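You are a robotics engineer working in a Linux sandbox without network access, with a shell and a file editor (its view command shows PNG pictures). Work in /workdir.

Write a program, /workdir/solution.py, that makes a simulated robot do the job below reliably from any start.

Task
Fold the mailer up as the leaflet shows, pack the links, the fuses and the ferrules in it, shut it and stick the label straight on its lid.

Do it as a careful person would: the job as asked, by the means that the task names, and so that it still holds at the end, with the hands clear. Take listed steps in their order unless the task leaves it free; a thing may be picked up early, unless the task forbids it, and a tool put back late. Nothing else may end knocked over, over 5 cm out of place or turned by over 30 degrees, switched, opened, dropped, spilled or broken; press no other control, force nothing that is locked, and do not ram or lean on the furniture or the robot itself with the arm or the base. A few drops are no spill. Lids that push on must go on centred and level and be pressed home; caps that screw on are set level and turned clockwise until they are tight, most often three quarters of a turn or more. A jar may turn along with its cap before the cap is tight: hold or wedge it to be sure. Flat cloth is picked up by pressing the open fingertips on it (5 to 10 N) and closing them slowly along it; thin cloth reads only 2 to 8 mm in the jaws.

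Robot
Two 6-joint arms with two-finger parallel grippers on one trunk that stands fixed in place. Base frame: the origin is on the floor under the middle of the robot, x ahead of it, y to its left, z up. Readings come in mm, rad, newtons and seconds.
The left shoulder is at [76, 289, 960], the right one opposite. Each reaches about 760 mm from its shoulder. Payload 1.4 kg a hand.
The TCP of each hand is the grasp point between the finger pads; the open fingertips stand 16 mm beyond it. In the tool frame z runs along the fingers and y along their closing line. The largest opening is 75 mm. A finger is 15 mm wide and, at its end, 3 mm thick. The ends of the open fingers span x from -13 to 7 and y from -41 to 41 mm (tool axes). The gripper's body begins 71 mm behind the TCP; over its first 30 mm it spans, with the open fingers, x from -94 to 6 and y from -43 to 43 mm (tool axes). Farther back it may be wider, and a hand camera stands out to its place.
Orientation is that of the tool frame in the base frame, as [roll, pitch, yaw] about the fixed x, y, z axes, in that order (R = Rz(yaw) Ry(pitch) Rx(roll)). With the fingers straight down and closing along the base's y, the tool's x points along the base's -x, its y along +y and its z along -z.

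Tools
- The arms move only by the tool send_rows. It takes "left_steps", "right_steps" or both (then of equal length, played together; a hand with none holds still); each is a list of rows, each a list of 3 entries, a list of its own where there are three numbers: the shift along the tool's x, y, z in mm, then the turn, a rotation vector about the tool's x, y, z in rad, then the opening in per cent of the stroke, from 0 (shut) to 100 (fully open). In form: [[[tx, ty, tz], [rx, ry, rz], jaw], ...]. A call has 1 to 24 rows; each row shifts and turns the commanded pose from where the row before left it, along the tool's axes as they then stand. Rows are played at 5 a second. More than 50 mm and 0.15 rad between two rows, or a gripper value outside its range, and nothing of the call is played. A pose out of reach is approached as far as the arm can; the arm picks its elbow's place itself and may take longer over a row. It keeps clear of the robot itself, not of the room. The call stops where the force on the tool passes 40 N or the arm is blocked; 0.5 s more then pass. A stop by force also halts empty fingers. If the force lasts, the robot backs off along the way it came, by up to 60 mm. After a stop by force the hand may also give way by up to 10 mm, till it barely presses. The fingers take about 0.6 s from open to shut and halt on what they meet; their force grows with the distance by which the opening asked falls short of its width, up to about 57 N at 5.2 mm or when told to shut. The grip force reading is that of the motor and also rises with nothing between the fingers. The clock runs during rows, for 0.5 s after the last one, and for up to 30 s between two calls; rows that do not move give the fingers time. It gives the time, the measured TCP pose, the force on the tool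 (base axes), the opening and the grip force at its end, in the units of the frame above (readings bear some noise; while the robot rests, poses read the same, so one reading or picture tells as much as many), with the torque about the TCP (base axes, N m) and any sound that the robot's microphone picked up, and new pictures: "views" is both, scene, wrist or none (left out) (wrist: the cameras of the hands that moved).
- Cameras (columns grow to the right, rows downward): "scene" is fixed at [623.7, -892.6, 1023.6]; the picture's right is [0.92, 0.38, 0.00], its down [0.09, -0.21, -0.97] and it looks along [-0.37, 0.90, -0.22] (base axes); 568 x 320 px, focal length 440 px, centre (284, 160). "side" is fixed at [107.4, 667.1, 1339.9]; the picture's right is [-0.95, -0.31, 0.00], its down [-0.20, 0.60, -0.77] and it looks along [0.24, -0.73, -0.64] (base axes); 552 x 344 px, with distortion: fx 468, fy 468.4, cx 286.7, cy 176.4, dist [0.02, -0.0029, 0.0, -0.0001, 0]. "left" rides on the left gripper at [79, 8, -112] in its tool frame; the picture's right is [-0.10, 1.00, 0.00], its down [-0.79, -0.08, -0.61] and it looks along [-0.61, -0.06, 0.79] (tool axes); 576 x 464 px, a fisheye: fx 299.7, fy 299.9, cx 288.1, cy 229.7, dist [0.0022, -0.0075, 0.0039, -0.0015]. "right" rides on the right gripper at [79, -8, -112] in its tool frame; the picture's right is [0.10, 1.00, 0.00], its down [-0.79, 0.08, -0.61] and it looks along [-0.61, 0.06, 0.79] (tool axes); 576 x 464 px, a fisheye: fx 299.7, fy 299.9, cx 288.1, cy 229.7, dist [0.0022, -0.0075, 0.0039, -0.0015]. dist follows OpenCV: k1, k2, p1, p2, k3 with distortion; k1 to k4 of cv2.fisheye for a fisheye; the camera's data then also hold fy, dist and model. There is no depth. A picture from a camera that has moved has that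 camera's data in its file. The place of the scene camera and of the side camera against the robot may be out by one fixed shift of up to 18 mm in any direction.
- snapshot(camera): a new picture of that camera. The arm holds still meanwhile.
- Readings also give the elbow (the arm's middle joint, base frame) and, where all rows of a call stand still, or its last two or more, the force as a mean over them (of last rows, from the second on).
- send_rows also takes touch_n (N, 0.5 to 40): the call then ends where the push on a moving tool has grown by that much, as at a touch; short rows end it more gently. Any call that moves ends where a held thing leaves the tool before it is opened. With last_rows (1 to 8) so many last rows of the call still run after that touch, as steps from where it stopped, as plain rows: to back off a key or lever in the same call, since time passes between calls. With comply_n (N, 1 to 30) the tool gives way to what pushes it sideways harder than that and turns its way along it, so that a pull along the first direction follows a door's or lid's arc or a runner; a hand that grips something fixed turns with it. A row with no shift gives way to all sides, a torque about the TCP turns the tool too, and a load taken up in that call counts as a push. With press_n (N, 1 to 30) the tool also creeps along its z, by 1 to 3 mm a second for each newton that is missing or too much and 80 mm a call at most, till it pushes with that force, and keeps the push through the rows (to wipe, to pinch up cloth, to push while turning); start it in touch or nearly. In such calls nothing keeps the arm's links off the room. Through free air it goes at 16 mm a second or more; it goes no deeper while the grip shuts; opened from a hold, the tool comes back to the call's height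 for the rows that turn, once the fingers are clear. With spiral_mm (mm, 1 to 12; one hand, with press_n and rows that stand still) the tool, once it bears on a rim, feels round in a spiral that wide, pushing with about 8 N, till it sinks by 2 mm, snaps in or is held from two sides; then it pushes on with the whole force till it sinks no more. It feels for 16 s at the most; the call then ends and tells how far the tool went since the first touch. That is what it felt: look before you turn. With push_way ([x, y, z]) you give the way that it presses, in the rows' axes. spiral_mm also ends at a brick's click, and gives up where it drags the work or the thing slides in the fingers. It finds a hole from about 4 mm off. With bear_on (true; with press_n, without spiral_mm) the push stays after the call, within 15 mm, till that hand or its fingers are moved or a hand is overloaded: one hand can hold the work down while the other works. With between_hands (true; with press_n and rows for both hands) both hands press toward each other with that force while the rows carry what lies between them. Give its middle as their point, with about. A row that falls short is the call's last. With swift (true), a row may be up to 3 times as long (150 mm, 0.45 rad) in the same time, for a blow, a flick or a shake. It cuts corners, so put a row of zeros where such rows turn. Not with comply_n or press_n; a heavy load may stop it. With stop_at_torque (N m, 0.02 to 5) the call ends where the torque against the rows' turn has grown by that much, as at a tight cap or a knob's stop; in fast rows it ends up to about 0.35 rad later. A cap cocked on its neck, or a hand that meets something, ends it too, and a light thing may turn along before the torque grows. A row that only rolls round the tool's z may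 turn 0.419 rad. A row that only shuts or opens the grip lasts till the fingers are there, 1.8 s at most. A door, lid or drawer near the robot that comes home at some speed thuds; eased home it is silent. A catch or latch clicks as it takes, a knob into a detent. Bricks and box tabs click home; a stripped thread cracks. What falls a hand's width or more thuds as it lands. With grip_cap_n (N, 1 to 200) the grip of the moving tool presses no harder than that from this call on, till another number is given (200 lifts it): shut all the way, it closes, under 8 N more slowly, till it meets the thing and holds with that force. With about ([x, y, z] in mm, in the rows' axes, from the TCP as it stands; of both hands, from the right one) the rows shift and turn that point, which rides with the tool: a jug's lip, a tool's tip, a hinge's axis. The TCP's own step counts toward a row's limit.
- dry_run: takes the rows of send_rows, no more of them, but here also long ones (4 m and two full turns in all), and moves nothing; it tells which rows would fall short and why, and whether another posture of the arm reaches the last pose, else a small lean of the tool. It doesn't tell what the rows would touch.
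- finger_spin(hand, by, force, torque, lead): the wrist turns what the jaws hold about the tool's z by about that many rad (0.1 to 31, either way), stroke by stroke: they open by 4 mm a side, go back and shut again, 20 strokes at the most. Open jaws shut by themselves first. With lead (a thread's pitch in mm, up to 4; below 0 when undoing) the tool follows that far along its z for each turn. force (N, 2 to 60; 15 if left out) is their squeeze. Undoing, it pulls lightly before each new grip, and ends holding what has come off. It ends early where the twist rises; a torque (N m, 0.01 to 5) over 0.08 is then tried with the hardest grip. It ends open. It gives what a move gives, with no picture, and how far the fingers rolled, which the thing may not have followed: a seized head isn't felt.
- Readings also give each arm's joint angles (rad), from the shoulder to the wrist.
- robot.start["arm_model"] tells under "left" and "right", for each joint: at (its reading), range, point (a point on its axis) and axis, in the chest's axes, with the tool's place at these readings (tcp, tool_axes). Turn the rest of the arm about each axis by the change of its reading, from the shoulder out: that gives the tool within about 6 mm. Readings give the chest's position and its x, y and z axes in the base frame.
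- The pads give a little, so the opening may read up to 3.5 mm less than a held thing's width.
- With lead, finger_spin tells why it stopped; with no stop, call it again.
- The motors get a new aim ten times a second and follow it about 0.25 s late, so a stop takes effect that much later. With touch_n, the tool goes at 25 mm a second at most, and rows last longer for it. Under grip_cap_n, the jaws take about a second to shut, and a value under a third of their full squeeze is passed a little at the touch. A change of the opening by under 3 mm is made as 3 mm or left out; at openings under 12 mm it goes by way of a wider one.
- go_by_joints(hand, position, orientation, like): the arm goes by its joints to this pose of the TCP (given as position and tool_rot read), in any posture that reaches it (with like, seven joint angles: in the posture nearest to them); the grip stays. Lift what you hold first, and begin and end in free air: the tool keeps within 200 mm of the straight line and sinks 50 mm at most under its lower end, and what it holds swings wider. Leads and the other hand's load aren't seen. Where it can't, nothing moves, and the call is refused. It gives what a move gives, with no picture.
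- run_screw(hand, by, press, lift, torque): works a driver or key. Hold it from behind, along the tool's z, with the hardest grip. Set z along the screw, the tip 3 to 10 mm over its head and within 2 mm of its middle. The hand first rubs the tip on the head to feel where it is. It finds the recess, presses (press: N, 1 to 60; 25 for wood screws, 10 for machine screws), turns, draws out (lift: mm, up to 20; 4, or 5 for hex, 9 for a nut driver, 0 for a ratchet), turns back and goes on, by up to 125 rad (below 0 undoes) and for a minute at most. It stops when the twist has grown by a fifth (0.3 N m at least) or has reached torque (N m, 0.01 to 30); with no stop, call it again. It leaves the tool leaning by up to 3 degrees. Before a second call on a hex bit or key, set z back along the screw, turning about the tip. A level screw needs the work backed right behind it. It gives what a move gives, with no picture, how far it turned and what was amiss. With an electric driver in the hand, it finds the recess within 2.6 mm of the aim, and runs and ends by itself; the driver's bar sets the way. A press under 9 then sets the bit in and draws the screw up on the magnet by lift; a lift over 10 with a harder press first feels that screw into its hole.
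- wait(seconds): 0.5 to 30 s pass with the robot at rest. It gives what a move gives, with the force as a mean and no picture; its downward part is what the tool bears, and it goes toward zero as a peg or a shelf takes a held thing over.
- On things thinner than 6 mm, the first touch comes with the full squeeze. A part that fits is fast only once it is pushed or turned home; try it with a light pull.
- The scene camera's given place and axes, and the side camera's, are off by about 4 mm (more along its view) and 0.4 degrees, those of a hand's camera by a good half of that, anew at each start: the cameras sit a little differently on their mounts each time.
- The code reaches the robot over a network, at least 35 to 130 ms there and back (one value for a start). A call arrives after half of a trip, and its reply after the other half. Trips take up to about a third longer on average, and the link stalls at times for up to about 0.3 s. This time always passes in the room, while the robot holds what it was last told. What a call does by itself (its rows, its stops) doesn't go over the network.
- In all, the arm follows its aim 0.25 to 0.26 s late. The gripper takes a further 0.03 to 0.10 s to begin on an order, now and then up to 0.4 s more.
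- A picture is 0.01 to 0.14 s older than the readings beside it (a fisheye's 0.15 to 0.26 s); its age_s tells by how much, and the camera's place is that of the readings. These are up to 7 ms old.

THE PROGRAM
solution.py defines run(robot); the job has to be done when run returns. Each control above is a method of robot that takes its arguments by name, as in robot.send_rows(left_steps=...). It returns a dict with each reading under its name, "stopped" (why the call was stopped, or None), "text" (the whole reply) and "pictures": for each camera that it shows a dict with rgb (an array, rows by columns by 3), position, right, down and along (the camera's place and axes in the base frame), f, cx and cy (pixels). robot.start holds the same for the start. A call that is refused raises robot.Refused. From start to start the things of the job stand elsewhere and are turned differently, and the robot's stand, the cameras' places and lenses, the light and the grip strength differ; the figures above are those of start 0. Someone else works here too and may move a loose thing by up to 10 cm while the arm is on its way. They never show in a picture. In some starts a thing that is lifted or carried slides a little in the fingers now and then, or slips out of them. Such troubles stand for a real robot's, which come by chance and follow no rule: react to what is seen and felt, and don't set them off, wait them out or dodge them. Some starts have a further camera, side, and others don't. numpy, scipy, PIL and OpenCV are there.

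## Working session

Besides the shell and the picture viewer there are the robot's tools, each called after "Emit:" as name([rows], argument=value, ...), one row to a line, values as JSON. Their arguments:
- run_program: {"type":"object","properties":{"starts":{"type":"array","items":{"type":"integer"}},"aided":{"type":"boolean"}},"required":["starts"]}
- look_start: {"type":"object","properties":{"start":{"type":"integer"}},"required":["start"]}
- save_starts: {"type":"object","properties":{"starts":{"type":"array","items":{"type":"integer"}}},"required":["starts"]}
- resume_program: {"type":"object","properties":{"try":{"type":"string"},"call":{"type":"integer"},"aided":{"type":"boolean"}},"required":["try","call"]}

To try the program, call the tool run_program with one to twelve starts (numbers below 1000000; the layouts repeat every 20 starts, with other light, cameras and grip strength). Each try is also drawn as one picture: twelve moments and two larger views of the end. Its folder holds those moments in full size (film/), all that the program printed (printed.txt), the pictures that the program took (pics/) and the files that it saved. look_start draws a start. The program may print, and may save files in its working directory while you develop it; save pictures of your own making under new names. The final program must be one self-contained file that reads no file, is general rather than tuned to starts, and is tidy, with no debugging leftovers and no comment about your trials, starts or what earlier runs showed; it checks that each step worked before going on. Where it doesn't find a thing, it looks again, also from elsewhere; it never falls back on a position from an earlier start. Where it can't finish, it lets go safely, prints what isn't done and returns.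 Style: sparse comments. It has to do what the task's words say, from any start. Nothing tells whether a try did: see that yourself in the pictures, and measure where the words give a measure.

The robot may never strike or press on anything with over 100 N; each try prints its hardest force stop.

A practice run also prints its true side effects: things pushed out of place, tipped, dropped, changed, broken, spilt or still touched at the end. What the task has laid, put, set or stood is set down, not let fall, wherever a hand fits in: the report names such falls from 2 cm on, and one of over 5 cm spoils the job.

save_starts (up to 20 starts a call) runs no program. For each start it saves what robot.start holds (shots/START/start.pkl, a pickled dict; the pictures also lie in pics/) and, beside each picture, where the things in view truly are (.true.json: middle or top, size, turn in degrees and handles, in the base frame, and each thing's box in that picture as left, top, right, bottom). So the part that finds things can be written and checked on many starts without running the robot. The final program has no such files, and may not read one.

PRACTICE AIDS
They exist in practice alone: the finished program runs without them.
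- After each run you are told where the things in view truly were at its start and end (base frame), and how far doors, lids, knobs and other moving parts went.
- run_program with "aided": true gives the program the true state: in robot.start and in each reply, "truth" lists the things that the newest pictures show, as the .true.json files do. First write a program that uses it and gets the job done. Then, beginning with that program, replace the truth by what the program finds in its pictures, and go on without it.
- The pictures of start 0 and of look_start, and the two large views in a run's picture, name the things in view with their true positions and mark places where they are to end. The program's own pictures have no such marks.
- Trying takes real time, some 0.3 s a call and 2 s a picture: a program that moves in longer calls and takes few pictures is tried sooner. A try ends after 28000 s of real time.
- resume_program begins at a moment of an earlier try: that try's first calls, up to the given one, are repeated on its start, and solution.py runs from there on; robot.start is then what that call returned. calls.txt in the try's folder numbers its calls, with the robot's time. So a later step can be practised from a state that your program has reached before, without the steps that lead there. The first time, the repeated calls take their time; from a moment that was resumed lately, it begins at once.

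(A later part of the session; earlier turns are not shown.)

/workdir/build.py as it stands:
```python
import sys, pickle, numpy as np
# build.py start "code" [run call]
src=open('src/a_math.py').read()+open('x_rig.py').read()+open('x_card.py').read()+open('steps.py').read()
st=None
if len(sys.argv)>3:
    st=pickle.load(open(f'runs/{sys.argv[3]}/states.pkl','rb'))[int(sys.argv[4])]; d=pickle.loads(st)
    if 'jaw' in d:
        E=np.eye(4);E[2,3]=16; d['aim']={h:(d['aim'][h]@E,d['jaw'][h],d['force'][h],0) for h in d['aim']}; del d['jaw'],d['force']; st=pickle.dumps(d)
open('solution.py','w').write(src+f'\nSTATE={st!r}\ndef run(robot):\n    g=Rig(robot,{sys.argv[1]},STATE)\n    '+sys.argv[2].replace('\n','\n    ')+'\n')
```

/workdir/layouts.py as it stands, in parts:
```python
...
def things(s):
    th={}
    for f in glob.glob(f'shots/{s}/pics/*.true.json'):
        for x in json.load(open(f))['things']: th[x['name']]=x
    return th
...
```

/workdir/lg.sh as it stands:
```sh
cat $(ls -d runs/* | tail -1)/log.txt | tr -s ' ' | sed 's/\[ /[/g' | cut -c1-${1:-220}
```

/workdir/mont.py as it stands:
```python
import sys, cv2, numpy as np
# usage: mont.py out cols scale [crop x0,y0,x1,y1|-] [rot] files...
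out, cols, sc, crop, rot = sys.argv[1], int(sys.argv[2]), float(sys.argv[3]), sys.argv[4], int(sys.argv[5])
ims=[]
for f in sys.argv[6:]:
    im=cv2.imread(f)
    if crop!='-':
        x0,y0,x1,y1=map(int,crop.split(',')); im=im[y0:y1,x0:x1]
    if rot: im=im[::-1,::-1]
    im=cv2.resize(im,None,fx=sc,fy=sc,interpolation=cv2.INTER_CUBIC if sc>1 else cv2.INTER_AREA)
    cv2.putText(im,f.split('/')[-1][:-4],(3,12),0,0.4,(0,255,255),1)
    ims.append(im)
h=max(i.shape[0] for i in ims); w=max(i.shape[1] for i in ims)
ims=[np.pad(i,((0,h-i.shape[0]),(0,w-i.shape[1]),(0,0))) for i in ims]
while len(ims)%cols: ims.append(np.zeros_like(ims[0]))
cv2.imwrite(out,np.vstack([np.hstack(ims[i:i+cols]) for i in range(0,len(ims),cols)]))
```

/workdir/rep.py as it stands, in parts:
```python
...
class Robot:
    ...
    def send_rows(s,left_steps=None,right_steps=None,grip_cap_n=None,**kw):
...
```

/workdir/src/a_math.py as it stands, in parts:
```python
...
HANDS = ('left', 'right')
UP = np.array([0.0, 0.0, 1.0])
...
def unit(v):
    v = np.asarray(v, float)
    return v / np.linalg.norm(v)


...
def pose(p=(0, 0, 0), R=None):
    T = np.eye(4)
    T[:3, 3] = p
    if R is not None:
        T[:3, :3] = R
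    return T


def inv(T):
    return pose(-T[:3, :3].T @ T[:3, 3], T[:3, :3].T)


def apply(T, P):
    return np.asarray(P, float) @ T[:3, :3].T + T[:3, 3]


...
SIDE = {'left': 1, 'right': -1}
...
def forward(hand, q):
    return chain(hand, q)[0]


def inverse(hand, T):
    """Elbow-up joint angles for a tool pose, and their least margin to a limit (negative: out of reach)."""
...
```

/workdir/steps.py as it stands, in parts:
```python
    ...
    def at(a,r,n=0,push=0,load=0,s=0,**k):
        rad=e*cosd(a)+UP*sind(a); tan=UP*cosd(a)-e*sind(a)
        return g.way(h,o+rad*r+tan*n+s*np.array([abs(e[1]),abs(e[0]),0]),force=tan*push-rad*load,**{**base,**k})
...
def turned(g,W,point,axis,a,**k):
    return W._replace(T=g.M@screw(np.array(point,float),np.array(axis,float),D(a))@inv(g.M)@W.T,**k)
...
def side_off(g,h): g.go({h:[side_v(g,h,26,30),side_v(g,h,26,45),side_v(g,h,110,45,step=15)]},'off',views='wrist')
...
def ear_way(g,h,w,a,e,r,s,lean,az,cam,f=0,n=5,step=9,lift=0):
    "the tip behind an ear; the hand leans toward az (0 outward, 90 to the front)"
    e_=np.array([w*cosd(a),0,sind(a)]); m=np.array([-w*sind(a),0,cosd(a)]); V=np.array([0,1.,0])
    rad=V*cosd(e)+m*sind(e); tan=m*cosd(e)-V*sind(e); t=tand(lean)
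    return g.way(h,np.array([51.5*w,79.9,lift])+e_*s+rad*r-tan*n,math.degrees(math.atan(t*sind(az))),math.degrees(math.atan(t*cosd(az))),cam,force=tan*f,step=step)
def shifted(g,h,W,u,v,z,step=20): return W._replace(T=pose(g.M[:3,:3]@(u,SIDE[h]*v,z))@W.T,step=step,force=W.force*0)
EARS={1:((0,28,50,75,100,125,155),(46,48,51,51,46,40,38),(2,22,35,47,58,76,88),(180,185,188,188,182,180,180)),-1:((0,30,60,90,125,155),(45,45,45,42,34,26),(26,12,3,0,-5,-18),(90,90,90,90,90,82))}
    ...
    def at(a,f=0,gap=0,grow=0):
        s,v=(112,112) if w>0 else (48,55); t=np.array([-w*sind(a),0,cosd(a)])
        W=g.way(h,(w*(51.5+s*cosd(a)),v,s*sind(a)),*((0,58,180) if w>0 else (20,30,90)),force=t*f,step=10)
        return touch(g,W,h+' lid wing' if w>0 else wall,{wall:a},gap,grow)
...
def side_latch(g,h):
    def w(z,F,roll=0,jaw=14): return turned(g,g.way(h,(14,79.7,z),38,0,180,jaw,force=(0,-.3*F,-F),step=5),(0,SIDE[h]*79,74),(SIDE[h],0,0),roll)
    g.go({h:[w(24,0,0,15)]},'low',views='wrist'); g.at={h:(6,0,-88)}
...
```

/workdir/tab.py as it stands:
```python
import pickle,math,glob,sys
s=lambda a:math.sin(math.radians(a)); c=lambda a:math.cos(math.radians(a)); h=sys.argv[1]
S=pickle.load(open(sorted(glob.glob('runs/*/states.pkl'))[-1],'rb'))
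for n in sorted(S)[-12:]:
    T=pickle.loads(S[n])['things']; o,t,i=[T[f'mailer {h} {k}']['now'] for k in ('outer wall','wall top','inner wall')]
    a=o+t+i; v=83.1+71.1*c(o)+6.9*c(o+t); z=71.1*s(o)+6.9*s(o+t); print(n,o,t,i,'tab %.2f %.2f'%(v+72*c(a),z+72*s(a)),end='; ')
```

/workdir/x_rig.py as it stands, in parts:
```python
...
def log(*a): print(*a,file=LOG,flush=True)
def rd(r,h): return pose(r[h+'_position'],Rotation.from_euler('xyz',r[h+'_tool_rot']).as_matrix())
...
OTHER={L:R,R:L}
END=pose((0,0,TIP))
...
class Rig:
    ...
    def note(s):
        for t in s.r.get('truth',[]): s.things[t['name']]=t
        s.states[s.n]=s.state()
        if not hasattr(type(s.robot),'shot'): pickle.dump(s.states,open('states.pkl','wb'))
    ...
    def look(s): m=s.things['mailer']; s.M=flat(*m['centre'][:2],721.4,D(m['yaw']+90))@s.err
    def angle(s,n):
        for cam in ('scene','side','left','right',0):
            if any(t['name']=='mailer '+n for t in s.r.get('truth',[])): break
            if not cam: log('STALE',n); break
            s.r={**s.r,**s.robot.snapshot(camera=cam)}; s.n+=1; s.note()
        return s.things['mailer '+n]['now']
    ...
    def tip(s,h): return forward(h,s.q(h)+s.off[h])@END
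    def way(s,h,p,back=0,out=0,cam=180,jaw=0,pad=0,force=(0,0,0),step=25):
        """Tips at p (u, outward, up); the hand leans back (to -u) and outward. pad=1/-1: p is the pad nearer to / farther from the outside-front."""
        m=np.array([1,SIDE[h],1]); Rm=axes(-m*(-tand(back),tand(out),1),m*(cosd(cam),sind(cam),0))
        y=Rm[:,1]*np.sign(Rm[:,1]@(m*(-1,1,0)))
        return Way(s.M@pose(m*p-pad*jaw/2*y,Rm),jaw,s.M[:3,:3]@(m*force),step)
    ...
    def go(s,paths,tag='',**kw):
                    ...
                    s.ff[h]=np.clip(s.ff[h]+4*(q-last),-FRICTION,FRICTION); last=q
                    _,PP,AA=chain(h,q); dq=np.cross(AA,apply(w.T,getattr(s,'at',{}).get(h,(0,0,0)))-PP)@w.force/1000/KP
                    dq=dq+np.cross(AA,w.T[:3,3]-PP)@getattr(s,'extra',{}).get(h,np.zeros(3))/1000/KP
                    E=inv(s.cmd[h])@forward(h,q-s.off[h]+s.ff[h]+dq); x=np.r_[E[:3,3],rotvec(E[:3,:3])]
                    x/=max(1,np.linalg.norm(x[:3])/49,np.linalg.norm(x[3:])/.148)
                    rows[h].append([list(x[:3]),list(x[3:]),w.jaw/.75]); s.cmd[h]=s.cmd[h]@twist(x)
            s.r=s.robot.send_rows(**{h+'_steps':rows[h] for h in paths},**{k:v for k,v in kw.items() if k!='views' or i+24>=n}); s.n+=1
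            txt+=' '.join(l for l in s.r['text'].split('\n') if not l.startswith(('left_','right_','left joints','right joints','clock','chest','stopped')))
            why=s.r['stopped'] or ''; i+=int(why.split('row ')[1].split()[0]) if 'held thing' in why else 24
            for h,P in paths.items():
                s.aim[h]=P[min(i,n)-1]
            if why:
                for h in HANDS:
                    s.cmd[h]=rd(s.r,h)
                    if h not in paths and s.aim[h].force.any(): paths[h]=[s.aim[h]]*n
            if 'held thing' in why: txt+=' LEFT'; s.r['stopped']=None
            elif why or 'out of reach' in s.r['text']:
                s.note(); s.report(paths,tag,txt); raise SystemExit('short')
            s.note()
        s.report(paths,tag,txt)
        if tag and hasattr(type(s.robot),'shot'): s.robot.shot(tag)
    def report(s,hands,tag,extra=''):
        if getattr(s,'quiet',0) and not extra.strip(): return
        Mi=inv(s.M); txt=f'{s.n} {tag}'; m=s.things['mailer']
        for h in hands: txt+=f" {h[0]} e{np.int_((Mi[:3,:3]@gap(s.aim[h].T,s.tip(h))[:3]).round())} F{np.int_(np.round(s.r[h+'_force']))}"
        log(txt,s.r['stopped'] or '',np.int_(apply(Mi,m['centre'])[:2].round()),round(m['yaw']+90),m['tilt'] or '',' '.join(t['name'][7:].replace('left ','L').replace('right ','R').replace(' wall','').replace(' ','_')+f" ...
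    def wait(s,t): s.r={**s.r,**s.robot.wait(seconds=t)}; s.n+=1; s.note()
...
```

```bash
cd /workdir && ./lg.sh 230 | sed 's/Lfront_ear=[0-9]* //; s/Lback_ear=[0-9]* //; s/Linner=[0-9]* //; s/Louter=[0-9]* //; s/Lwall_top=[0-9]* //; s/back=89 //; s/front=89 //'
```

```text
131 l e[-1 1 -4] F[-2 0 0] [0 0] 0 Rback_ear=-24 Rfront_ear=-14 
132 r e[-6 -7 -9] F[3 1 -3] [-1 0] 0 Rback_ear=-24 Rfront_ear=-14 
133 r e[-5 -4 -7] F[0 0 -2] [-1 0] 0 Rback_ear=-24 Rfront_ear=-14 
134 l e[1 2 -3] F[0 -1 2] [-1 0] 0 Rback_ear=-24 Rfront_ear=-14 
135 held l e[-8 3 -6] F[1 6 25] [-1 -1] 0 Rback_ear=-24 Rfront_ear=-14 
STALE back wall
140 r e[-8 -8 -8] F[-3 -2 2] [0 0] 0 Rback_ear=-22 
141 ear2 r e[6 0 -2] F[-3 -5 2] [13 9] 10 back=88 front=88 Rback_ear=-18 Rfront_ear=-14 Rlid_wing=146 
143 off r e[-8 -4 -7] F[0 1 -3] [8 4] 6 Rfront_ear=-15 Rlid_wing=87 
STALE front wall
149 r e[-8 -15 -5] F[-7 -12 21] [-1 -1] 6 front=88 Rfront_ear=-15 
150 ear2 r e[-51 -68 -8] F[-1 -1 1] l e[-3 -4 2] F[0 0 2] stopped in row 3 (right hand): the force on the tool passed its limit at 44 N (the readings are from after the stop); the commanded pose is now the measured one [1 -3] 6 Lb
```

```bash
cd /workdir && cat >> steps.py <<'E'
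def sync(g,h):
    q=inverse(h,g.aim[h].T@inv(END))[0]; g.cmd[h]=forward(h,inverse(h,g.cmd[h])[0]+g.q(h)-(q-g.off[h])-np.array([0,.005,.004,0,0,0]))
def ear_at(g,h,w,a,e,r=31,f=0,low=1,**k):
    K=EARS[w]; s=np.interp(e,(-5,10,40,90,155),(9,5,5,14,11)) if low else 16
    W=ear_way(g,h,w,np.interp(e,(40,90,150),(90,min(a,88),78)) if low else 89,e,r,s,*[np.interp(e,K[0],x) for x in K[1:]],f,**k)
    return W._replace(force=W.force-UP*f*low*np.interp(e,(0,15,40,80),(0,.9,.9,0)))
def ear2(g,h,w,secs=8,top=150,low=1):
    wall='front wall' if w<0 else 'back wall'; name=f'{h} {wall[:-5]} ear'; a=g.angle(wall) if low else 89; e0=g.things['mailer '+name]['now']; at=lambda *p,**k: ear_at(g,h,w,a,*p,low=low,**k)
    W=at(e0,36,n=20)
    g.go({h:[shifted(g,h,W,0,50,65,25),shifted(g,h,W,0,32,16),shifted(g,h,W,0,0,4,8)]})
    g.go({h:[at(e,r,2.3) for e,r in ((-12,36),(0,36),(20,36),(40,35),(60,33),(80,31),(100,30),(120,30),(138,30),(top,30)) if e>e0-5]},'ear2',views='wrist')
    g.wait(secs)
    g.go({h:[at(e) for e in (130,100,75)]+[shifted(g,h,at(75),0,30,10),shifted(g,h,at(75),0,60,70)]},'off',views='wrist')
def second(g,h):
    ear2(g,h,1,low=0); g.look(); ear2(g,h,-1,low=0); g.look()
E
python3 build.py 16 "g.look(); sync(g,R); second(g,R); g.go({R:[g.way(R,(0,200,140),10,20,135)]}); side_all(g,R)" 071_start16 135
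```

```text
(no output)
```

Emit:
resume_program(try="071_start16", call=135, aided=true)

```text
start 16: the program ran to its end; ended at 392 s after 27 calls; force stops 0; side effects: mb box right side is still touched; mb box right inner is still touched; mb box left dust is still touched; picture: runs/072_start16/film.png
truly, at the start (base frame, mm): mailer middle [324.0, 10.0, 721.0], turned -87.0 degrees; links middle [565.0, -179.0, 737.0], turned -4.0 degrees; mailer inside top [328.0, 10.0, 723.0], turned -87.0 degrees; fuses middle [560.0, -257.0, 737.0], turned -4.0 degrees; ferrules middle [554.0, -334.0, 737.0], turned -4.0 degrees; label middle [441.0, 424.0, 795.0], turned -91.0 degrees; mailer left outer wall middle [318.0, 129.0, 721.0], turned to -0.0 degrees (shut 90.0, open 0.0); mailer left wall top middle [316.0, 168.0, 721.0], turned to -0.0 degrees (shut 90.0, open 0.0); mailer left back ear middle [404.0, 117.0, 721.0], turned to 0.0 degrees (shut 90.0, open 0.0); mailer left front ear middle [233.0, 109.0, 721.0], turned to -0.0 degrees (shut 90.0, open 0.0); mailer left inner wall middle [314.0, 206.0, 721.0], turned to -0.0 degrees (shut 90.0, open 0.0); mailer back wall middle [411.0, 15.0, 721.0], turned to -0.0 degrees (shut 90.0, open 0.0); mailer front wall middle [237.0, 6.0, 721.0], turned to 0.0 degrees (shut 90.0, open 0.0); mailer left lid wing middle [491.0, 117.0, 721.0], turned to 0.0 degrees (shut 90.0, open 0.0); mailer lid middle [496.0, 19.0, 721.0], turned to -0.0 degrees (shut 90.0, open 0.0); mailer right outer wall middle [330.0, -109.0, 721.0], turned to -0.0 degrees (shut 90.0, open 0.0)
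truly, at the end (base frame, mm): mailer middle [368.0, -11.0, 746.0], turned -88.0 degrees; links middle [565.0, -179.0, 737.0], turned -4.0 degrees; mailer inside top [372.0, -10.0, 747.0], turned -88.0 degrees; fuses middle [560.0, -257.0, 737.0], turned -4.0 degrees; ferrules middle [554.0, -334.0, 737.0], turned -4.0 degrees; label middle [441.0, 424.0, 795.0], turned -91.0 degrees; mailer right wall top middle [371.0, -87.0, 844.0], turned to 37.8 degrees (shut 90.0, open 0.0); mailer right inner wall middle [369.0, -55.0, 830.0], turned to 79.4 degrees (shut 90.0, open 0.0); mailer left wall top middle [364.0, 86.0, 790.0], turned to 93.0 degrees (shut 90.0, open 0.0); mailer right outer wall middle [371.0, -90.0, 806.0], turned to 74.0 degrees (shut 90.0, open 0.0); mailer right front ear middle [341.0, -78.0, 802.0], turned to 89.4 degrees (shut 90.0, open 0.0); mailer right back ear middle [400.0, -77.0, 802.0], turned to 87.8 degrees (shut 90.0, open 0.0); mailer left inner wall middle [364.0, 73.0, 758.0], turned to 86.4 degrees (shut 90.0, open 0.0); mailer left outer wall middle [364.0, 79.0, 755.0], turned to 89.6 degrees (shut 90.0, open 0.0); mailer left lid wing middle [418.0, 120.0, 832.0], turned to -1.5 degrees (shut 90.0, open 0.0); mailer right lid wing middle [426.0, -67.0, 889.0], turned to -1.4 degrees (shut 90.0, open 0.0)
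truly, parts that move: mailer left outer wall turns from 90 (shut) to 0 (open) degrees: -0 at the start, -0 to 90.4 on the way, 89.6 at the end; mailer left wall top turns from 90 (shut) to 0 (open) degrees: -0 at the start, -0 to 93.2 on the way, 93 at the end; mailer left back ear turns from 90 (shut) to 0 (open) degrees: 0 at the start, 0 to 91.1 on the way, 91.1 at the end; mailer left front ear turns from 90 (shut) to 0 (open) degrees: -0 at the start, -0 to 89.4 on the way, 89.4 at the end; mailer left inner wall turns from 90 (shut) to 0 (open) degrees: -0 at the start, -0 to 86.4 on the way, 86.4 at the end; mailer back wall turns from 90 (shut) to 0 (open) degrees: -0 at the start, -0 to 88.7 on the way, 88.7 at the end; mailer front wall turns from 90 (shut) to 0 (open) degrees: 0 at the start, 0 to 88.7 on the way, 88.6 at the end; mailer left lid wing turns from 90 (shut) to 0 (open) degrees: 0 at the start, -1.5 to 1.4 on the way, -1.5 at the end
```

```bash
cd /workdir && cat > lr.sh <<'E'
./lg.sh 260 | sed -E 's/Lfront_ear=(89|9[01]) //; s/Lback_ear=(89|9[01]) //; s/Linner=8[67] //; s/Louter=(89|90) //; s/Lwall_top=9[34] //; s/back=(8[89]|90) //; s/front=(8[89]|90) //' | cut -c1-${1:-200}
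E
chmod +x lr.sh; ./lr.sh
```

```text
136 r e[-5 -1 -4] F[-3 0 2] [0 0] 0 Rback_ear=-24 
137 ear2 r e[2 -1 0] F[-4 -3 1] [3 1] 2 Rback_ear=148 Rfront_ear=-14 
139 off r e[-5 -1 -3] F[-1 0 -3] [4 1] 2 Rback_ear=87 Rfront_ear=-14 
141 r e[-5 -3 -3] F[0 0 3] [0 0] 2 Rfront_ear=-14 
142 ear2 r e[-10 -5 -2] F[0 -4 2] [0 0] 2 Rback_ear=87 Rfront_ear=172 
144 off r e[-1 -2 -2] F[-1 1 -2] [0 -1] 2 Rfront_ear=103 
145 r e[-4 -1 -5] F[-2 -2 0] [0 0] 2 
146 r e[-4 -2 -4] F[-5 -1 0] [0 0] 2 
147 r e[-6 -2 -1] F[-3 1 10] [0 0] 2 
148 pinned r e[-5 2 0] F[-2 -12 10] l e[-7 0 -4] F[2 8 23] [-1 0] 3 
149 creased r e[-5 -3 -6] F[1 -3 1] [0 0] 3 Rinner=52 Rwall_top=13 
150 let r e[-2 -2 -4] F[0 0 -1] l e[-9 1 -6] F[2 5 24] [0 0] 3 Rinner=23 
151 r e[-4 -2 -5] F[1 0 1] [0 0] 3 Rinner=23 
153 stood r e[-2 2 -2] F[-2 -1 2] [0 0] 3 Rfront_ear=103 Rinner=47 Router=87 Rwall_top=10 
154 open r e[-5 8 -3] F[2 2 1] [0 0] 3 Rback_ear=89 Rfront_ear=103 Rinner=64 Router=87 Rwall_top=12 
155 over r e[-8 -4 -7] F[0 -1 3] [0 0] 3 Rback_ear=90 Rfront_ear=103 Rinner=84 Router=90 Rwall_top=10 
156 250 r e[-3 -8 3] F[0 1 2] l e[-3 -5 2] F[0 1 2] [0 -3] 3 Rback_ear=90 Rfront_ear=90 Rinner=126 Router=90 Rwall_top=39 LEFT
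157 low r e[4 2 8] F[0 -1 -1] l e[-2 -6 3] F[0 0 0] [1 1] 3 Rback_ear=90 Rfront_ear=90 Rinner=125 Router=90 Rwall_top=47 LEFT
158 land r e[7 1 6] F[1 0 0] l e[-2 -6 3] F[-1 0 -1] [3 0] 3 Rback_ear=90 Rfront_ear=90 Rinner=123 Router=90 Rwall_top=51 LEFT
159 roll r e[6 17 2] F[0 -2 4] [3 5] 3 Rback_ear=90 Rfront_ear=90 Rinner=121 Router=90 Rwall_top=56 
160 palm r e[9 27 3] F[-1 -2 15] [4 12] 4 Rback_ear=90 Rfront_ear=90 Rinner=108 Router=90 Rwall_top=68 
161 eased r e[-3 3 -2] F[-1 0 -3] [-6 -10] 3 1 Rback_ear=89 Rfront_ear=89 Rinner=104 Router=88 Rwall_top=48 
162 off r e[-2 -1 -1] F[0 0 -2] [-8 -20] 2 17 Rback_ear=88 Rfront_ear=89 Rinner=79 Router=74 Rwall_top=38 
LATCH False
```

```bash
cd /workdir
python3 - <<'E'
s=open('x_rig.py').read()
a=s.index("            why=s.r['stopped'] or ''"); b=s.index("            elif why or 'out of reach'")
s=s[:a]+"""            why=s.r['stopped'] or ''; i+=int(why.split('row ')[1].split()[0]) if 'held thing' in why and 'row ' in why else 24
            for h,P in paths.items(): s.aim[h]=P[min(i,n)-1]
            if why:
                for h in HANDS: s.cmd[h]=rd(s.r,h)
            if 'held thing' in why:
                txt+=' LEFT'; s.r['stopped']=None; rest=max(n-i,0)
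                paths={h:[s.aim[h]]*3+paths.get(h,[s.aim[h]]*n)[i:] for h in HANDS}; i=0; n=rest+3
"""+s[b:]
open('x_rig.py','w').write(s)
s=open('steps.py').read()
s=s.replace("force=(0,-.3*F,-F),step=5),(0,SIDE","force=(0,-.22*F,-F),step=5),(0,SIDE")
open('steps.py','w').write(s)
E
python3 build.py 16 "g.look(); h=R
g.go({h:[side_two(g,h,*k) for k in ((185,43,60),(205,45,53),(232,46,41))]+[side_two(g,h,250,46,34,press=2)]},'250',views='wrist'); g.look(); log(side_latch(g,h)); release(g,L,60); g.go({h:[g.way(h,(0,170,170),10,20,150,30)] for h in HANDS},'away',views='both')" 072_start16 155
```

```text
(no output)
```

Emit:
resume_program(try="072_start16", call=155, aided=true)

```text
start 16: the program crashed; ended at 395 s after 10 calls; force stops 0; side effects: mb box flap is still touched; picture: runs/073_start16/film.png
truly, at the start (base frame, mm): mailer middle [324.0, 10.0, 721.0], turned -87.0 degrees; links middle [565.0, -179.0, 737.0], turned -4.0 degrees; mailer inside top [328.0, 10.0, 723.0], turned -87.0 degrees; fuses middle [560.0, -257.0, 737.0], turned -4.0 degrees; ferrules middle [554.0, -334.0, 737.0], turned -4.0 degrees; label middle [441.0, 424.0, 795.0], turned -91.0 degrees; mailer left outer wall middle [318.0, 129.0, 721.0], turned to -0.0 degrees (shut 90.0, open 0.0); mailer left wall top middle [316.0, 168.0, 721.0], turned to -0.0 degrees (shut 90.0, open 0.0); mailer left back ear middle [404.0, 117.0, 721.0], turned to 0.0 degrees (shut 90.0, open 0.0); mailer left front ear middle [233.0, 109.0, 721.0], turned to -0.0 degrees (shut 90.0, open 0.0); mailer left inner wall middle [314.0, 206.0, 721.0], turned to -0.0 degrees (shut 90.0, open 0.0); mailer back wall middle [411.0, 15.0, 721.0], turned to -0.0 degrees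 (shut 90.0, open 0.0); mailer front wall middle [237.0, 6.0, 721.0], turned to 0.0 degrees (shut 90.0, open 0.0); mailer left lid wing middle [491.0, 117.0, 721.0], turned to 0.0 degrees (shut 90.0, open 0.0); mailer lid middle [496.0, 19.0, 721.0], turned to -0.0 degrees (shut 90.0, open 0.0); mailer right outer wall middle [330.0, -109.0, 721.0], turned to -0.0 degrees (shut 90.0, open 0.0)
truly, at the end (base frame, mm): mailer middle [356.0, 49.0, 722.0], turned -87.0 degrees; links middle [565.0, -179.0, 737.0], turned -4.0 degrees; mailer inside top [360.0, 50.0, 723.0], turned -87.0 degrees; fuses middle [560.0, -257.0, 737.0], turned -4.0 degrees; ferrules middle [554.0, -334.0, 737.0], turned -4.0 degrees; label middle [441.0, 424.0, 795.0], turned -91.0 degrees; mailer left wall top middle [352.0, 129.0, 792.0], turned to 94.9 degrees (shut 90.0, open 0.0); mailer left inner wall middle [352.0, 126.0, 757.0], turned to 85.4 degrees (shut 90.0, open 0.0); mailer left front ear middle [322.0, 128.0, 756.0], turned to 89.4 degrees (shut 90.0, open 0.0); mailer left outer wall middle [352.0, 133.0, 757.0], turned to 89.6 degrees (shut 90.0, open 0.0); mailer right inner wall middle [361.0, -46.0, 795.0], turned to 72.8 degrees (shut 90.0, open 0.0); mailer right lid wing middle [417.0, -46.0, 842.0], turned to -1.1 degrees (shut 90.0, open 0.0); mailer right wall top middle [362.0, -78.0, 781.0], turned to 36.9 degrees (shut 90.0, open 0.0); mailer left back ear middle [381.0, 131.0, 756.0], turned to 89.5 degrees (shut 90.0, open 0.0); mailer front wall middle [303.0, 47.0, 757.0], turned to 88.5 degrees (shut 90.0, open 0.0); mailer right outer wall middle [361.0, -56.0, 749.0], turned to 51.4 degrees (shut 90.0, open 0.0)
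truly, parts that move: mailer left outer wall turns from 90 (shut) to 0 (open) degrees: -0 at the start, -0 to 90.4 on the way, 89.6 at the end; mailer left wall top turns from 90 (shut) to 0 (open) degrees: -0 at the start, -0 to 95.1 on the way, 94.9 at the end; mailer left back ear turns from 90 (shut) to 0 (open) degrees: 0 at the start, 0 to 89.5 on the way, 89.5 at the end; mailer left front ear turns from 90 (shut) to 0 (open) degrees: -0 at the start, -0 to 91.1 on the way, 89.4 at the end; mailer left inner wall turns from 90 (shut) to 0 (open) degrees: -0 at the start, -0 to 86.3 on the way, 85.4 at the end; mailer back wall turns from 90 (shut) to 0 (open) degrees: -0 at the start, -0 to 88.4 on the way, 88.4 at the end; mailer front wall turns from 90 (shut) to 0 (open) degrees: 0 at the start, 0 to 88.7 on the way, 88.5 at the end; mailer left lid wing turns from 90 (shut) to 0 (open) degrees: 0 at the start, 0 to 1.4 on the way, 1.3 at the end
short
```

```bash
cd /workdir && ./lr.sh
```

```text
157 250 l e[-19 -7 -7] F[3 -2 22] r e[-2 -5 0] F[-1 -1 4] [0 -1] 3 Linner=85 Lwall_top=95 Rback_ear=90 Rfront_ear=90 Rinner=128 Router=90 Rwall_top=39 LEFT
159 low l e[-21 -8 -9] F[1 -1 21] r e[4 1 8] F[-3 -3 5] [0 1] 3 Linner=85 Lwall_top=95 Rback_ear=90 Rfront_ear=90 Rinner=125 Router=90 Rwall_top=48 LEFT
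161 land l e[-23 -9 -10] F[2 0 19] r e[5 3 4] F[-2 -3 9] [2 1] 3 Linner=85 Lwall_top=95 Rback_ear=90 Rfront_ear=90 Rinner=120 Router=90 Rwall_top=55 LEFT
162 roll r e[5 13 2] F[0 -2 5] [1 1] 3 Linner=85 Lwall_top=95 Rback_ear=90 Rfront_ear=90 Rinner=120 Router=90 Rwall_top=59 
163 palm r e[4 14 2] F[0 -1 16] [1 1] 3 Linner=85 Lwall_top=95 Rback_ear=90 Rfront_ear=90 Rinner=110 Router=90 Rwall_top=69 
164 eased r e[-2 5 0] F[0 0 -2] [1 1] 3 Linner=85 Lwall_top=95 Rback_ear=89 Rfront_ear=89 Rinner=105 Router=89 Rwall_top=52 
165 off r e[-4 1 -9] F[0 0 0] stopped in row 10 (left hand): the arm was blocked (forearm on something outside); the commanded pose is now the measured one [-17 39] 3 Linner=85 Lwall_top=95 Rinner=73 
```

```bash
cd /workdir && python3 tab.py right | tr ';' '\n' | tail -9 | tr '\n' ';'; cat > t.py <<'E'
import pickle
exec(open('src/a_math.py').read()); np.set_printoptions(precision=1,suppress=True)
off={'left':np.array([0.0022, 0.0198, -0.0296, 0.0491, 0.0488, -0.0018]),'right':np.array([-0.0058, -0.0256, 0.0434, -0.0517, -0.0282, -0.0335])}
for run,calls in (('072',(155,156,157,158)),('073',(156,157,158,160))):
    S=pickle.load(open(f'runs/{run}_start16/states.pkl','rb'))
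    for n in calls:
        d=pickle.loads(S[n]); print(run,n,*[(h[0],apply(inv(d['M']),(forward(h,inverse(h,d['cmd'][h])[0]+off[h])@pose((0,0,16)))[:3,3])) for h in HANDS])
E
python3 t.py; ls runs/073_start16/film; python3 mont.py v/a.png 3 1 - 0 $(ls runs/073_start16/film/* | tail -6)
```

```text
 158 90.4 45.8 125.7 tab 67.48 4.59; 159 90.4 47.5 124.8 tab 68.34 4.31; 160 90.4 51.5 122.9 tab 70.65 3.65; 161 90.4 55.0 120.2 tab 71.40 3.23; 162 90.4 59.2 119.8 tab 75.90 2.59; 163 90.3 69.2 110.3 tab 76.01 1.52; 164 88.6 52.2 105.1 tab 50.09 9.72; 165 51.4 36.9 72.8 tab 59.54 85.79; 072 155 ('l', array([-70.6, 119.3,  18.8])) ('r', array([  3.5, -59.8,  61.8]))
072 156 ('l', array([-2. , 73.8, 78.8])) ('r', array([ 14.4, -80.5,  37.6]))
072 157 ('l', array([-1.2, 75.7, 79.7])) ('r', array([ 17.6, -78. ,  32.3]))
072 158 ('l', array([-1.1, 75.9, 79.7])) ('r', array([ 20.5, -78.9,  22.2]))
073 156 ('l', array([-2.1, 74. , 78.4])) ('r', array([ 15.7, -79. ,  35.7]))
073 157 ('l', array([-70.6, 119.3,  18.8])) ('r', array([  9.9, -79.1,  25. ]))
073 158 ('l', array([-13.7,  65.4,  76.8])) ('r', array([ 17. , -78.7,  33.8]))
073 160 ('l', array([-15.7,  65.5,  74.6])) ('r', array([ 21.4, -76.9,  22.2]))
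00_297s.png
01_297s.png
02_318s.png
03_318s.png
04_341s.png
05_341s.png
06_360s.png
07_360s.png
08_379s.png
09_379s.png
10_395s.png
11_395s.png
```

View /workdir/v/a.png

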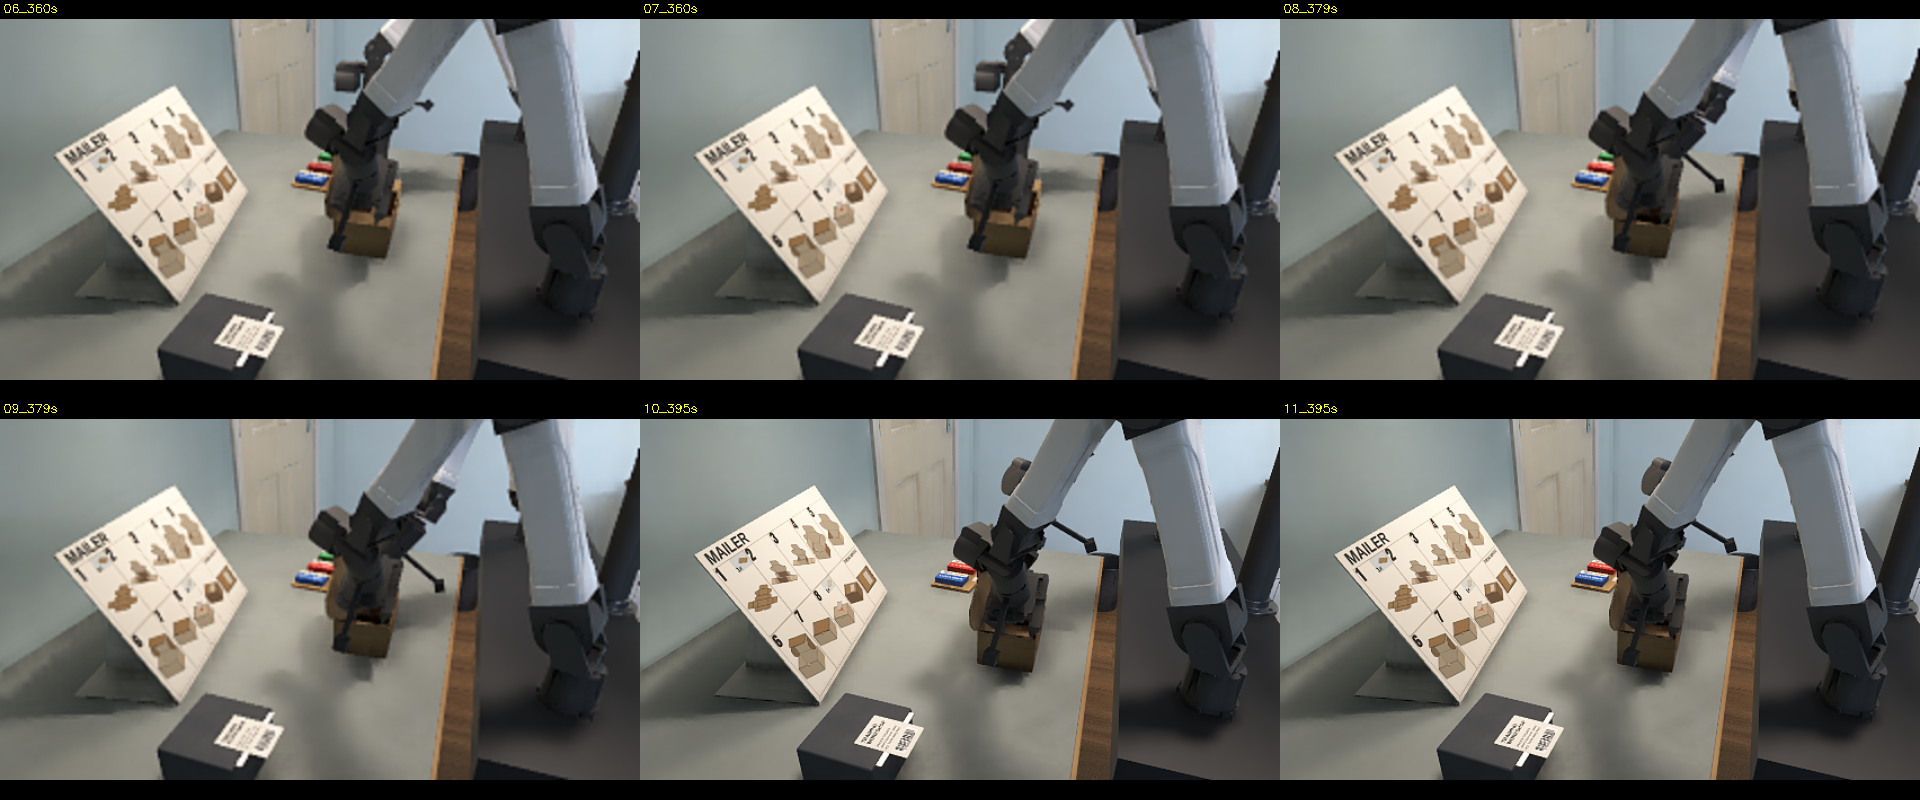

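```bash
cd /workdir && cat >> steps.py <<'E'
def bear(g,h,F):
    W=g.aim[h]; way=rd(g.r,h)[:3,:3].T@g.M[:3,:3]@(0,-.2*SIDE[h],-1)
    g.r=g.robot.send_rows(**{h+'_steps':[[[0,0,0],[0,0,0],W.jaw/.75]]*3},press_n=F,push_way=list(unit(way)),bear_on=True,views='wrist'); g.n+=1; g.note()
    g.report([h],'bear',g.r['text'][-400:].replace('\n','|')); log(g.r['clock'])
def side_latch(g,h):
    def w(z,F,roll=0,jaw=14): return turned(g,g.way(h,(14,79.7,z),38,0,180,jaw,force=(0,-.2*F,-F),step=5),(0,SIDE[h]*79,74),(SIDE[h],0,0),roll)
    def show():
        T=inv(g.M)@g.tip(h); P=apply(T,(6,0,-88)); log('  palm',P.round(1),'roll %.1f'%math.degrees(math.atan2(T[1,2]*SIDE[h],-T[2,2])),g.r[h+'_gripper_width'],g.r[h+'_grasp_force'],g.r[OTHER[h]+'_force'])
    g.go({h:[w(24,0,0,15)]},'low',views='wrist'); g.at={h:(6,0,-88)}; show()
    g.go({h:[w(17,0),w(16,6),w(16,6)]},'land',views='wrist'); show()
    for roll in (22,27,32):
        g.go({h:[w(16,5,r,28) for r in (roll*.5,roll,roll)]},'roll',views='wrist'); show()
        g.go({h:[w(14,F,roll,28) for F in (12,12,16,16)]},'palm',views='wrist'); ok='click' in g.r['text']; show()
        if ok: break
    g.go({h:[w(16,8,5,28),w(17,0,0,28),w(21,0,0,30),w(28,0,0,40)]},'eased',views='wrist'); g.at={}; side_off(g,h)
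    return ok
E
python3 - <<'E'
s=open('x_rig.py').read()
s=s.replace("for h in HANDS}; i=0; n=rest+3","for h in HANDS if h in paths or s.aim[h].force.any()}; i=0; n=rest+3")
open('x_rig.py','w').write(s)
E
python3 build.py 16 "g.look(); h=R
A=g.aim[L]; g.go({L:[A._replace(force=A.force*0),shifted(g,L,A,0,3,5,5),shifted(g,L,A,0,4,0,5)]},'rest'); bear(g,L,24)
g.go({h:[side_two(g,h,*k) for k in ((185,43,60),(205,45,53),(232,46,41))]+[side_two(g,h,250,46,34,press=2)]},'250',views='wrist'); g.look(); log(side_latch(g,h)); g.report([L],'holder'); log(g.local(L)); release(g,L,60); g.go({h:[g.way(h,(-20,190,150),10,30,120,30)] for h in HANDS},'away',views='both')" 072_start16 155
```

```text
(no output)
```

Emit:
resume_program(try="072_start16", call=155, aided=true)

```text
start 16: the program ran to its end; ended at 418 s after 20 calls; force stops 0; side effects: none; picture: runs/074_start16/film.png
truly, at the start (base frame, mm): mailer middle [324.0, 10.0, 721.0], turned -87.0 degrees; links middle [565.0, -179.0, 737.0], turned -4.0 degrees; mailer inside top [328.0, 10.0, 723.0], turned -87.0 degrees; fuses middle [560.0, -257.0, 737.0], turned -4.0 degrees; ferrules middle [554.0, -334.0, 737.0], turned -4.0 degrees; label middle [441.0, 424.0, 795.0], turned -91.0 degrees; mailer left outer wall middle [318.0, 129.0, 721.0], turned to -0.0 degrees (shut 90.0, open 0.0); mailer left wall top middle [316.0, 168.0, 721.0], turned to -0.0 degrees (shut 90.0, open 0.0); mailer left back ear middle [404.0, 117.0, 721.0], turned to 0.0 degrees (shut 90.0, open 0.0); mailer left front ear middle [233.0, 109.0, 721.0], turned to -0.0 degrees (shut 90.0, open 0.0); mailer left inner wall middle [314.0, 206.0, 721.0], turned to -0.0 degrees (shut 90.0, open 0.0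); mailer back wall middle [411.0, 15.0, 721.0], turned to -0.0 degrees (shut 90.0, open 0.0); mailer front wall middle [237.0, 6.0, 721.0], turned to 0.0 degrees (shut 90.0, open 0.0); mailer left lid wing middle [491.0, 117.0, 721.0], turned to 0.0 degrees (shut 90.0, open 0.0); mailer lid middle [496.0, 19.0, 721.0], turned to -0.0 degrees (shut 90.0, open 0.0); mailer right outer wall middle [330.0, -109.0, 721.0], turned to -0.0 degrees (shut 90.0, open 0.0)
truly, at the end (base frame, mm): mailer middle [384.0, -6.0, 721.0], turned -87.0 degrees; links middle [565.0, -179.0, 737.0], turned -4.0 degrees; fuses middle [560.0, -257.0, 737.0], turned -4.0 degrees; ferrules middle [554.0, -334.0, 737.0], turned -4.0 degrees; label middle [441.0, 424.0, 795.0], turned -91.0 degrees; mailer right wall top middle [390.0, -134.0, 780.0], turned to 33.0 degrees (shut 90.0, open 0.0); mailer right lid wing middle [445.0, -102.0, 842.0], turned to -1.3 degrees (shut 90.0, open 0.0); mailer right inner wall middle [389.0, -103.0, 797.0], turned to 72.5 degrees (shut 90.0, open 0.0); mailer left lid wing middle [435.0, 94.0, 842.0], turned to 1.3 degrees (shut 90.0, open 0.0); mailer left wall top middle [381.0, 74.0, 792.0], turned to 92.8 degrees (shut 90.0, open 0.0); mailer right outer wall middle [389.0, -112.0, 749.0], turned to 50.9 degrees (shut 90.0, open 0.0); mailer left outer wall middle [381.0, 77.0, 757.0], turned to 89.6 degrees (shut 90.0, open 0.0); mailer right front ear middle [359.0, -87.0, 756.0], turned to 89.8 degrees (shut 90.0, open 0.0); mailer left inner wall middle [381.0, 70.0, 758.0], turned to 86.6 degrees (shut 90.0, open 0.0); mailer lid middle [440.0, -4.0, 842.0], turned to -0.9 degrees (shut 90.0, open 0.0); mailer tuck flap middle [443.0,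 -3.0, 924.0], turned to -0.1 degrees (shut 90.0, open 0.0)
truly, parts that move: mailer left outer wall turns from 90 (shut) to 0 (open) degrees: -0 at the start, -0 to 90.4 on the way, 89.6 at the end; mailer left wall top turns from 90 (shut) to 0 (open) degrees: -0 at the start, -0 to 93.1 on the way, 92.8 at the end; mailer left back ear turns from 90 (shut) to 0 (open) degrees: 0 at the start, 0 to 0 on the way, 0 at the end; mailer left front ear turns from 90 (shut) to 0 (open) degrees: -0 at the start, -0 to 91.1 on the way, 91.1 at the end; mailer left inner wall turns from 90 (shut) to 0 (open) degrees: -0 at the start, -0 to 86.6 on the way, 86.6 at the end; mailer back wall turns from 90 (shut) to 0 (open) degrees: -0 at the start, -0 to 88.6 on the way, 88.6 at the end; mailer front wall turns from 90 (shut) to 0 (open) degrees: 0 at the start, 0 to 88.7 on the way, 88.7 at the end; mailer left lid wing turns from 90 (shut) to 0 (open) degrees: 0 at the start, 0 to 1.3 on the way, 1.3 at the end
```

```bash
cd /workdir && ./lr.sh 260
```

```text
156 rest l e[-2 -1 0] F[-1 0 2] [-1 1] 3 Rback_ear=90 Rfront_ear=103 Rinner=84 Router=90 Rwall_top=10 
157 bear l e[-2 -2 -2] F[-3 8 16] [-1 1] 3 Rback_ear=90 Rfront_ear=103 Rinner=84 Router=90 Rwall_top=10 ht_mean force: [0.14, -1.68, 2.86]|right_moment: [-0.02, 0.02, 0.01]|right_gripper_width: 48.8|right_grasp_force: 0
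379.0
159 250 r e[-1 -13 0] F[-1 -1 5] [4 -10] 3 Rback_ear=90 Rfront_ear=90 Rinner=128 Router=90 Rwall_top=39 LEFT
161 low r e[1 -3 4] F[-1 -1 4] [2 -4] 3 Rback_ear=90 Rfront_ear=90 Rinner=124 Router=90 Rwall_top=51 LEFT
 palm [-44.5 -81.6 92.5] roll 1.0 13.3 3.2 [-3.5, 8.6, 20.4]
162 land r e[2 -3 3] F[0 -1 9] [2 -4] 3 Rback_ear=90 Rfront_ear=90 Rinner=122 Router=90 Rwall_top=53 
 palm [-43.6 -81.7 84.2] roll 1.0 13.1 2.8 [-3.4, 7.7, 20.5]
163 roll r e[3 9 -1] F[1 0 3] [3 -5] 3 Rback_ear=90 Rfront_ear=90 Rinner=121 Router=90 Rwall_top=58 
 palm [-42.3 -70.3 80.9] roll 19.8 28.3 3.8 [-3.6, 8.1, 19.6]
164 palm r e[3 10 0] F[-2 -1 17] [3 -5] 3 Rback_ear=90 Rfront_ear=90 Rinner=117 Router=90 Rwall_top=62 
 palm [-43.2 -69.6 79.3] roll 20.0 28.3 2.9 [-4.4, 7.9, 19.5]
166 roll r e[4 11 -3] F[-2 -5 5] [4 -6] 3 Rback_ear=90 Rfront_ear=90 Rinner=120 Router=90 Rwall_top=59 LEFT
 palm [-41.3 -68.8 79.8] roll 23.3 29.6 15.8 [-3.7, 7.7, 19.3]
167 palm r e[3 13 -2] F[-2 -3 17] [4 -6] 3 Rback_ear=90 Rfront_ear=90 Rinner=120 Router=90 Rwall_top=60 
 palm [-42. -68.3 78.5] roll 23.1 29.6 16.2 [-3.1, 7.7, 18.9]
169 roll r e[5 14 -4] F[-2 -6 8] [4 -7] 3 Rback_ear=90 Rfront_ear=90 Rinner=120 Router=90 Rwall_top=60 LEFT
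 palm [-40.9 -68.5 80.2] roll 25.2 30.6 23.2 [-3.1, 7.1, 18.4]
170 palm r e[3 15 -4] F[-4 -8 21] [4 -7] 3 Rback_ear=90 Rfront_ear=90 Rinner=120 Router=90 Rwall_top=60 
 palm [-41.9 -68.3 78.6] roll 24.8 30.8 31.1 [-2.5, 7.1, 18.8]
172 eased r e[1 3 0] F[0 0 -3] [4 -8] 3 Rback_ear=89 Rfront_ear=89 Rinner=106 Router=88 Rwall_top=44 LEFT
173 off r e[-2 1 -2] F[0 0 -1] [4 -8] 3 Rback_ear=87 Rfront_ear=90 Rinner=73 Rwall_top=33 
False
173 holder l e[8 -22 -2] F[-3 7 18] [4 -8] 3 Rback_ear=87 Rfront_ear=90 Rinner=73 Rwall_top=33 
[4.9 71.7 74.7]
174 l e[-12 9 -34] F[1 1 -2] [4 -8] 3 Rback_ear=87 Rfront_ear=90 Rinner=72 Rwall_top=33 
175 away l e[-11 9 -21] F[1 0 0] r e[-1 -1 -5] F[0 0 -1] [4 -8] 3 Rfront_ear=90 Rinner=72 Router=51 Rwall_top=33 
```

```bash
cd /workdir
python3 - <<'E'
s=open('x_rig.py').read()
a=s.index("                txt+=' LEFT'"); b=s.index("            elif why or 'out of reach'")
s=s[:a]+"""                txt+=' LEFT'; s.r['stopped']=None; s.note(); rest=max(n-i,0)
                for h in HANDS:
                    if h not in paths and s.aim[h].force.any():
                        A=s.aim[h]; s.aim[h]=A._replace(T=s.tip(h),force=np.zeros(3)); s.go({h:[s.aim[h]._replace(force=A.force)]})
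                paths={h:[s.aim[h]]+P[i:] for h,P in paths.items()}; i=0; n=rest+1
"""+s[b:]
open('x_rig.py','w').write(s)
E
cat >> steps.py <<'E'
def side_latch(g,h):
    V=79.7; S=SIDE[h]
    def w(z,F,roll=0,jaw=14,P=2.5): return turned(g,g.way(h,(14,V,z),38,0,180,jaw,force=(0,-P*(F>0),-F),step=5),(0,S*V,76),(S,0,0),roll)
    def palm(): T=inv(g.M)@g.tip(h); return apply(T,(6,0,-88)),T
    def show(): P,T=palm(); log('  palm',P.round(1),'roll %.1f'%math.degrees(math.atan2(T[1,2]*S,-T[2,2])),g.r[h+'_gripper_width'],g.r[h+'_grasp_force'],g.r[OTHER[h]+'_force'])
    g.go({h:[w(24,0,0,15)]},'low',views='wrist'); g.at={h:(6,0,-88)}; show()
    g.go({h:[w(17,0),w(16,6),w(16,6)]},'land',views='wrist'); show(); V=palm()[0][1]*S
    for foot in (4,6,8):
        g.extra={h:g.M[:3,:3]@(0,S*foot,0)}
        g.go({h:[w(16,6,r,28) for r in (5,9,9,9)]},'roll',views='wrist'); show()
        g.go({h:[w(14,F,9,28,3.5) for F in (12,12,16,16)]},'palm',views='wrist'); ok='click' in g.r['text']; show()
        if ok: break
    g.extra={}; g.go({h:[w(16,8,5,28),w(17,0,0,28),w(21,0,0,30),w(28,0,0,40)]},'eased',views='wrist'); g.at={}; side_off(g,h)
    return ok
E
python3 build.py 16 "g.look(); h=R
A=g.aim[L]; g.go({L:[A._replace(force=A.force*0),shifted(g,L,A,0,3,6,5),shifted(g,L,A,0,7,0,5),shifted(g,L,A,0,7,0,5)._replace(force=A.force*(0,0,.6))]},'rest')
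g.go({h:[side_two(g,h,*k) for k in ((185,43,60),(205,45,53),(232,46,41))]+[side_two(g,h,250,46,34,press=2)]},'250',views='wrist'); g.look(); log(side_latch(g,h)); g.report([L],'holder'); log(g.local(L)); release(g,L,60); g.go({h:[g.way(h,(-20,190,150),10,30,120,30)] for h in HANDS},'away',views='both')" 072_start16 155
```

```text
(no output)
```

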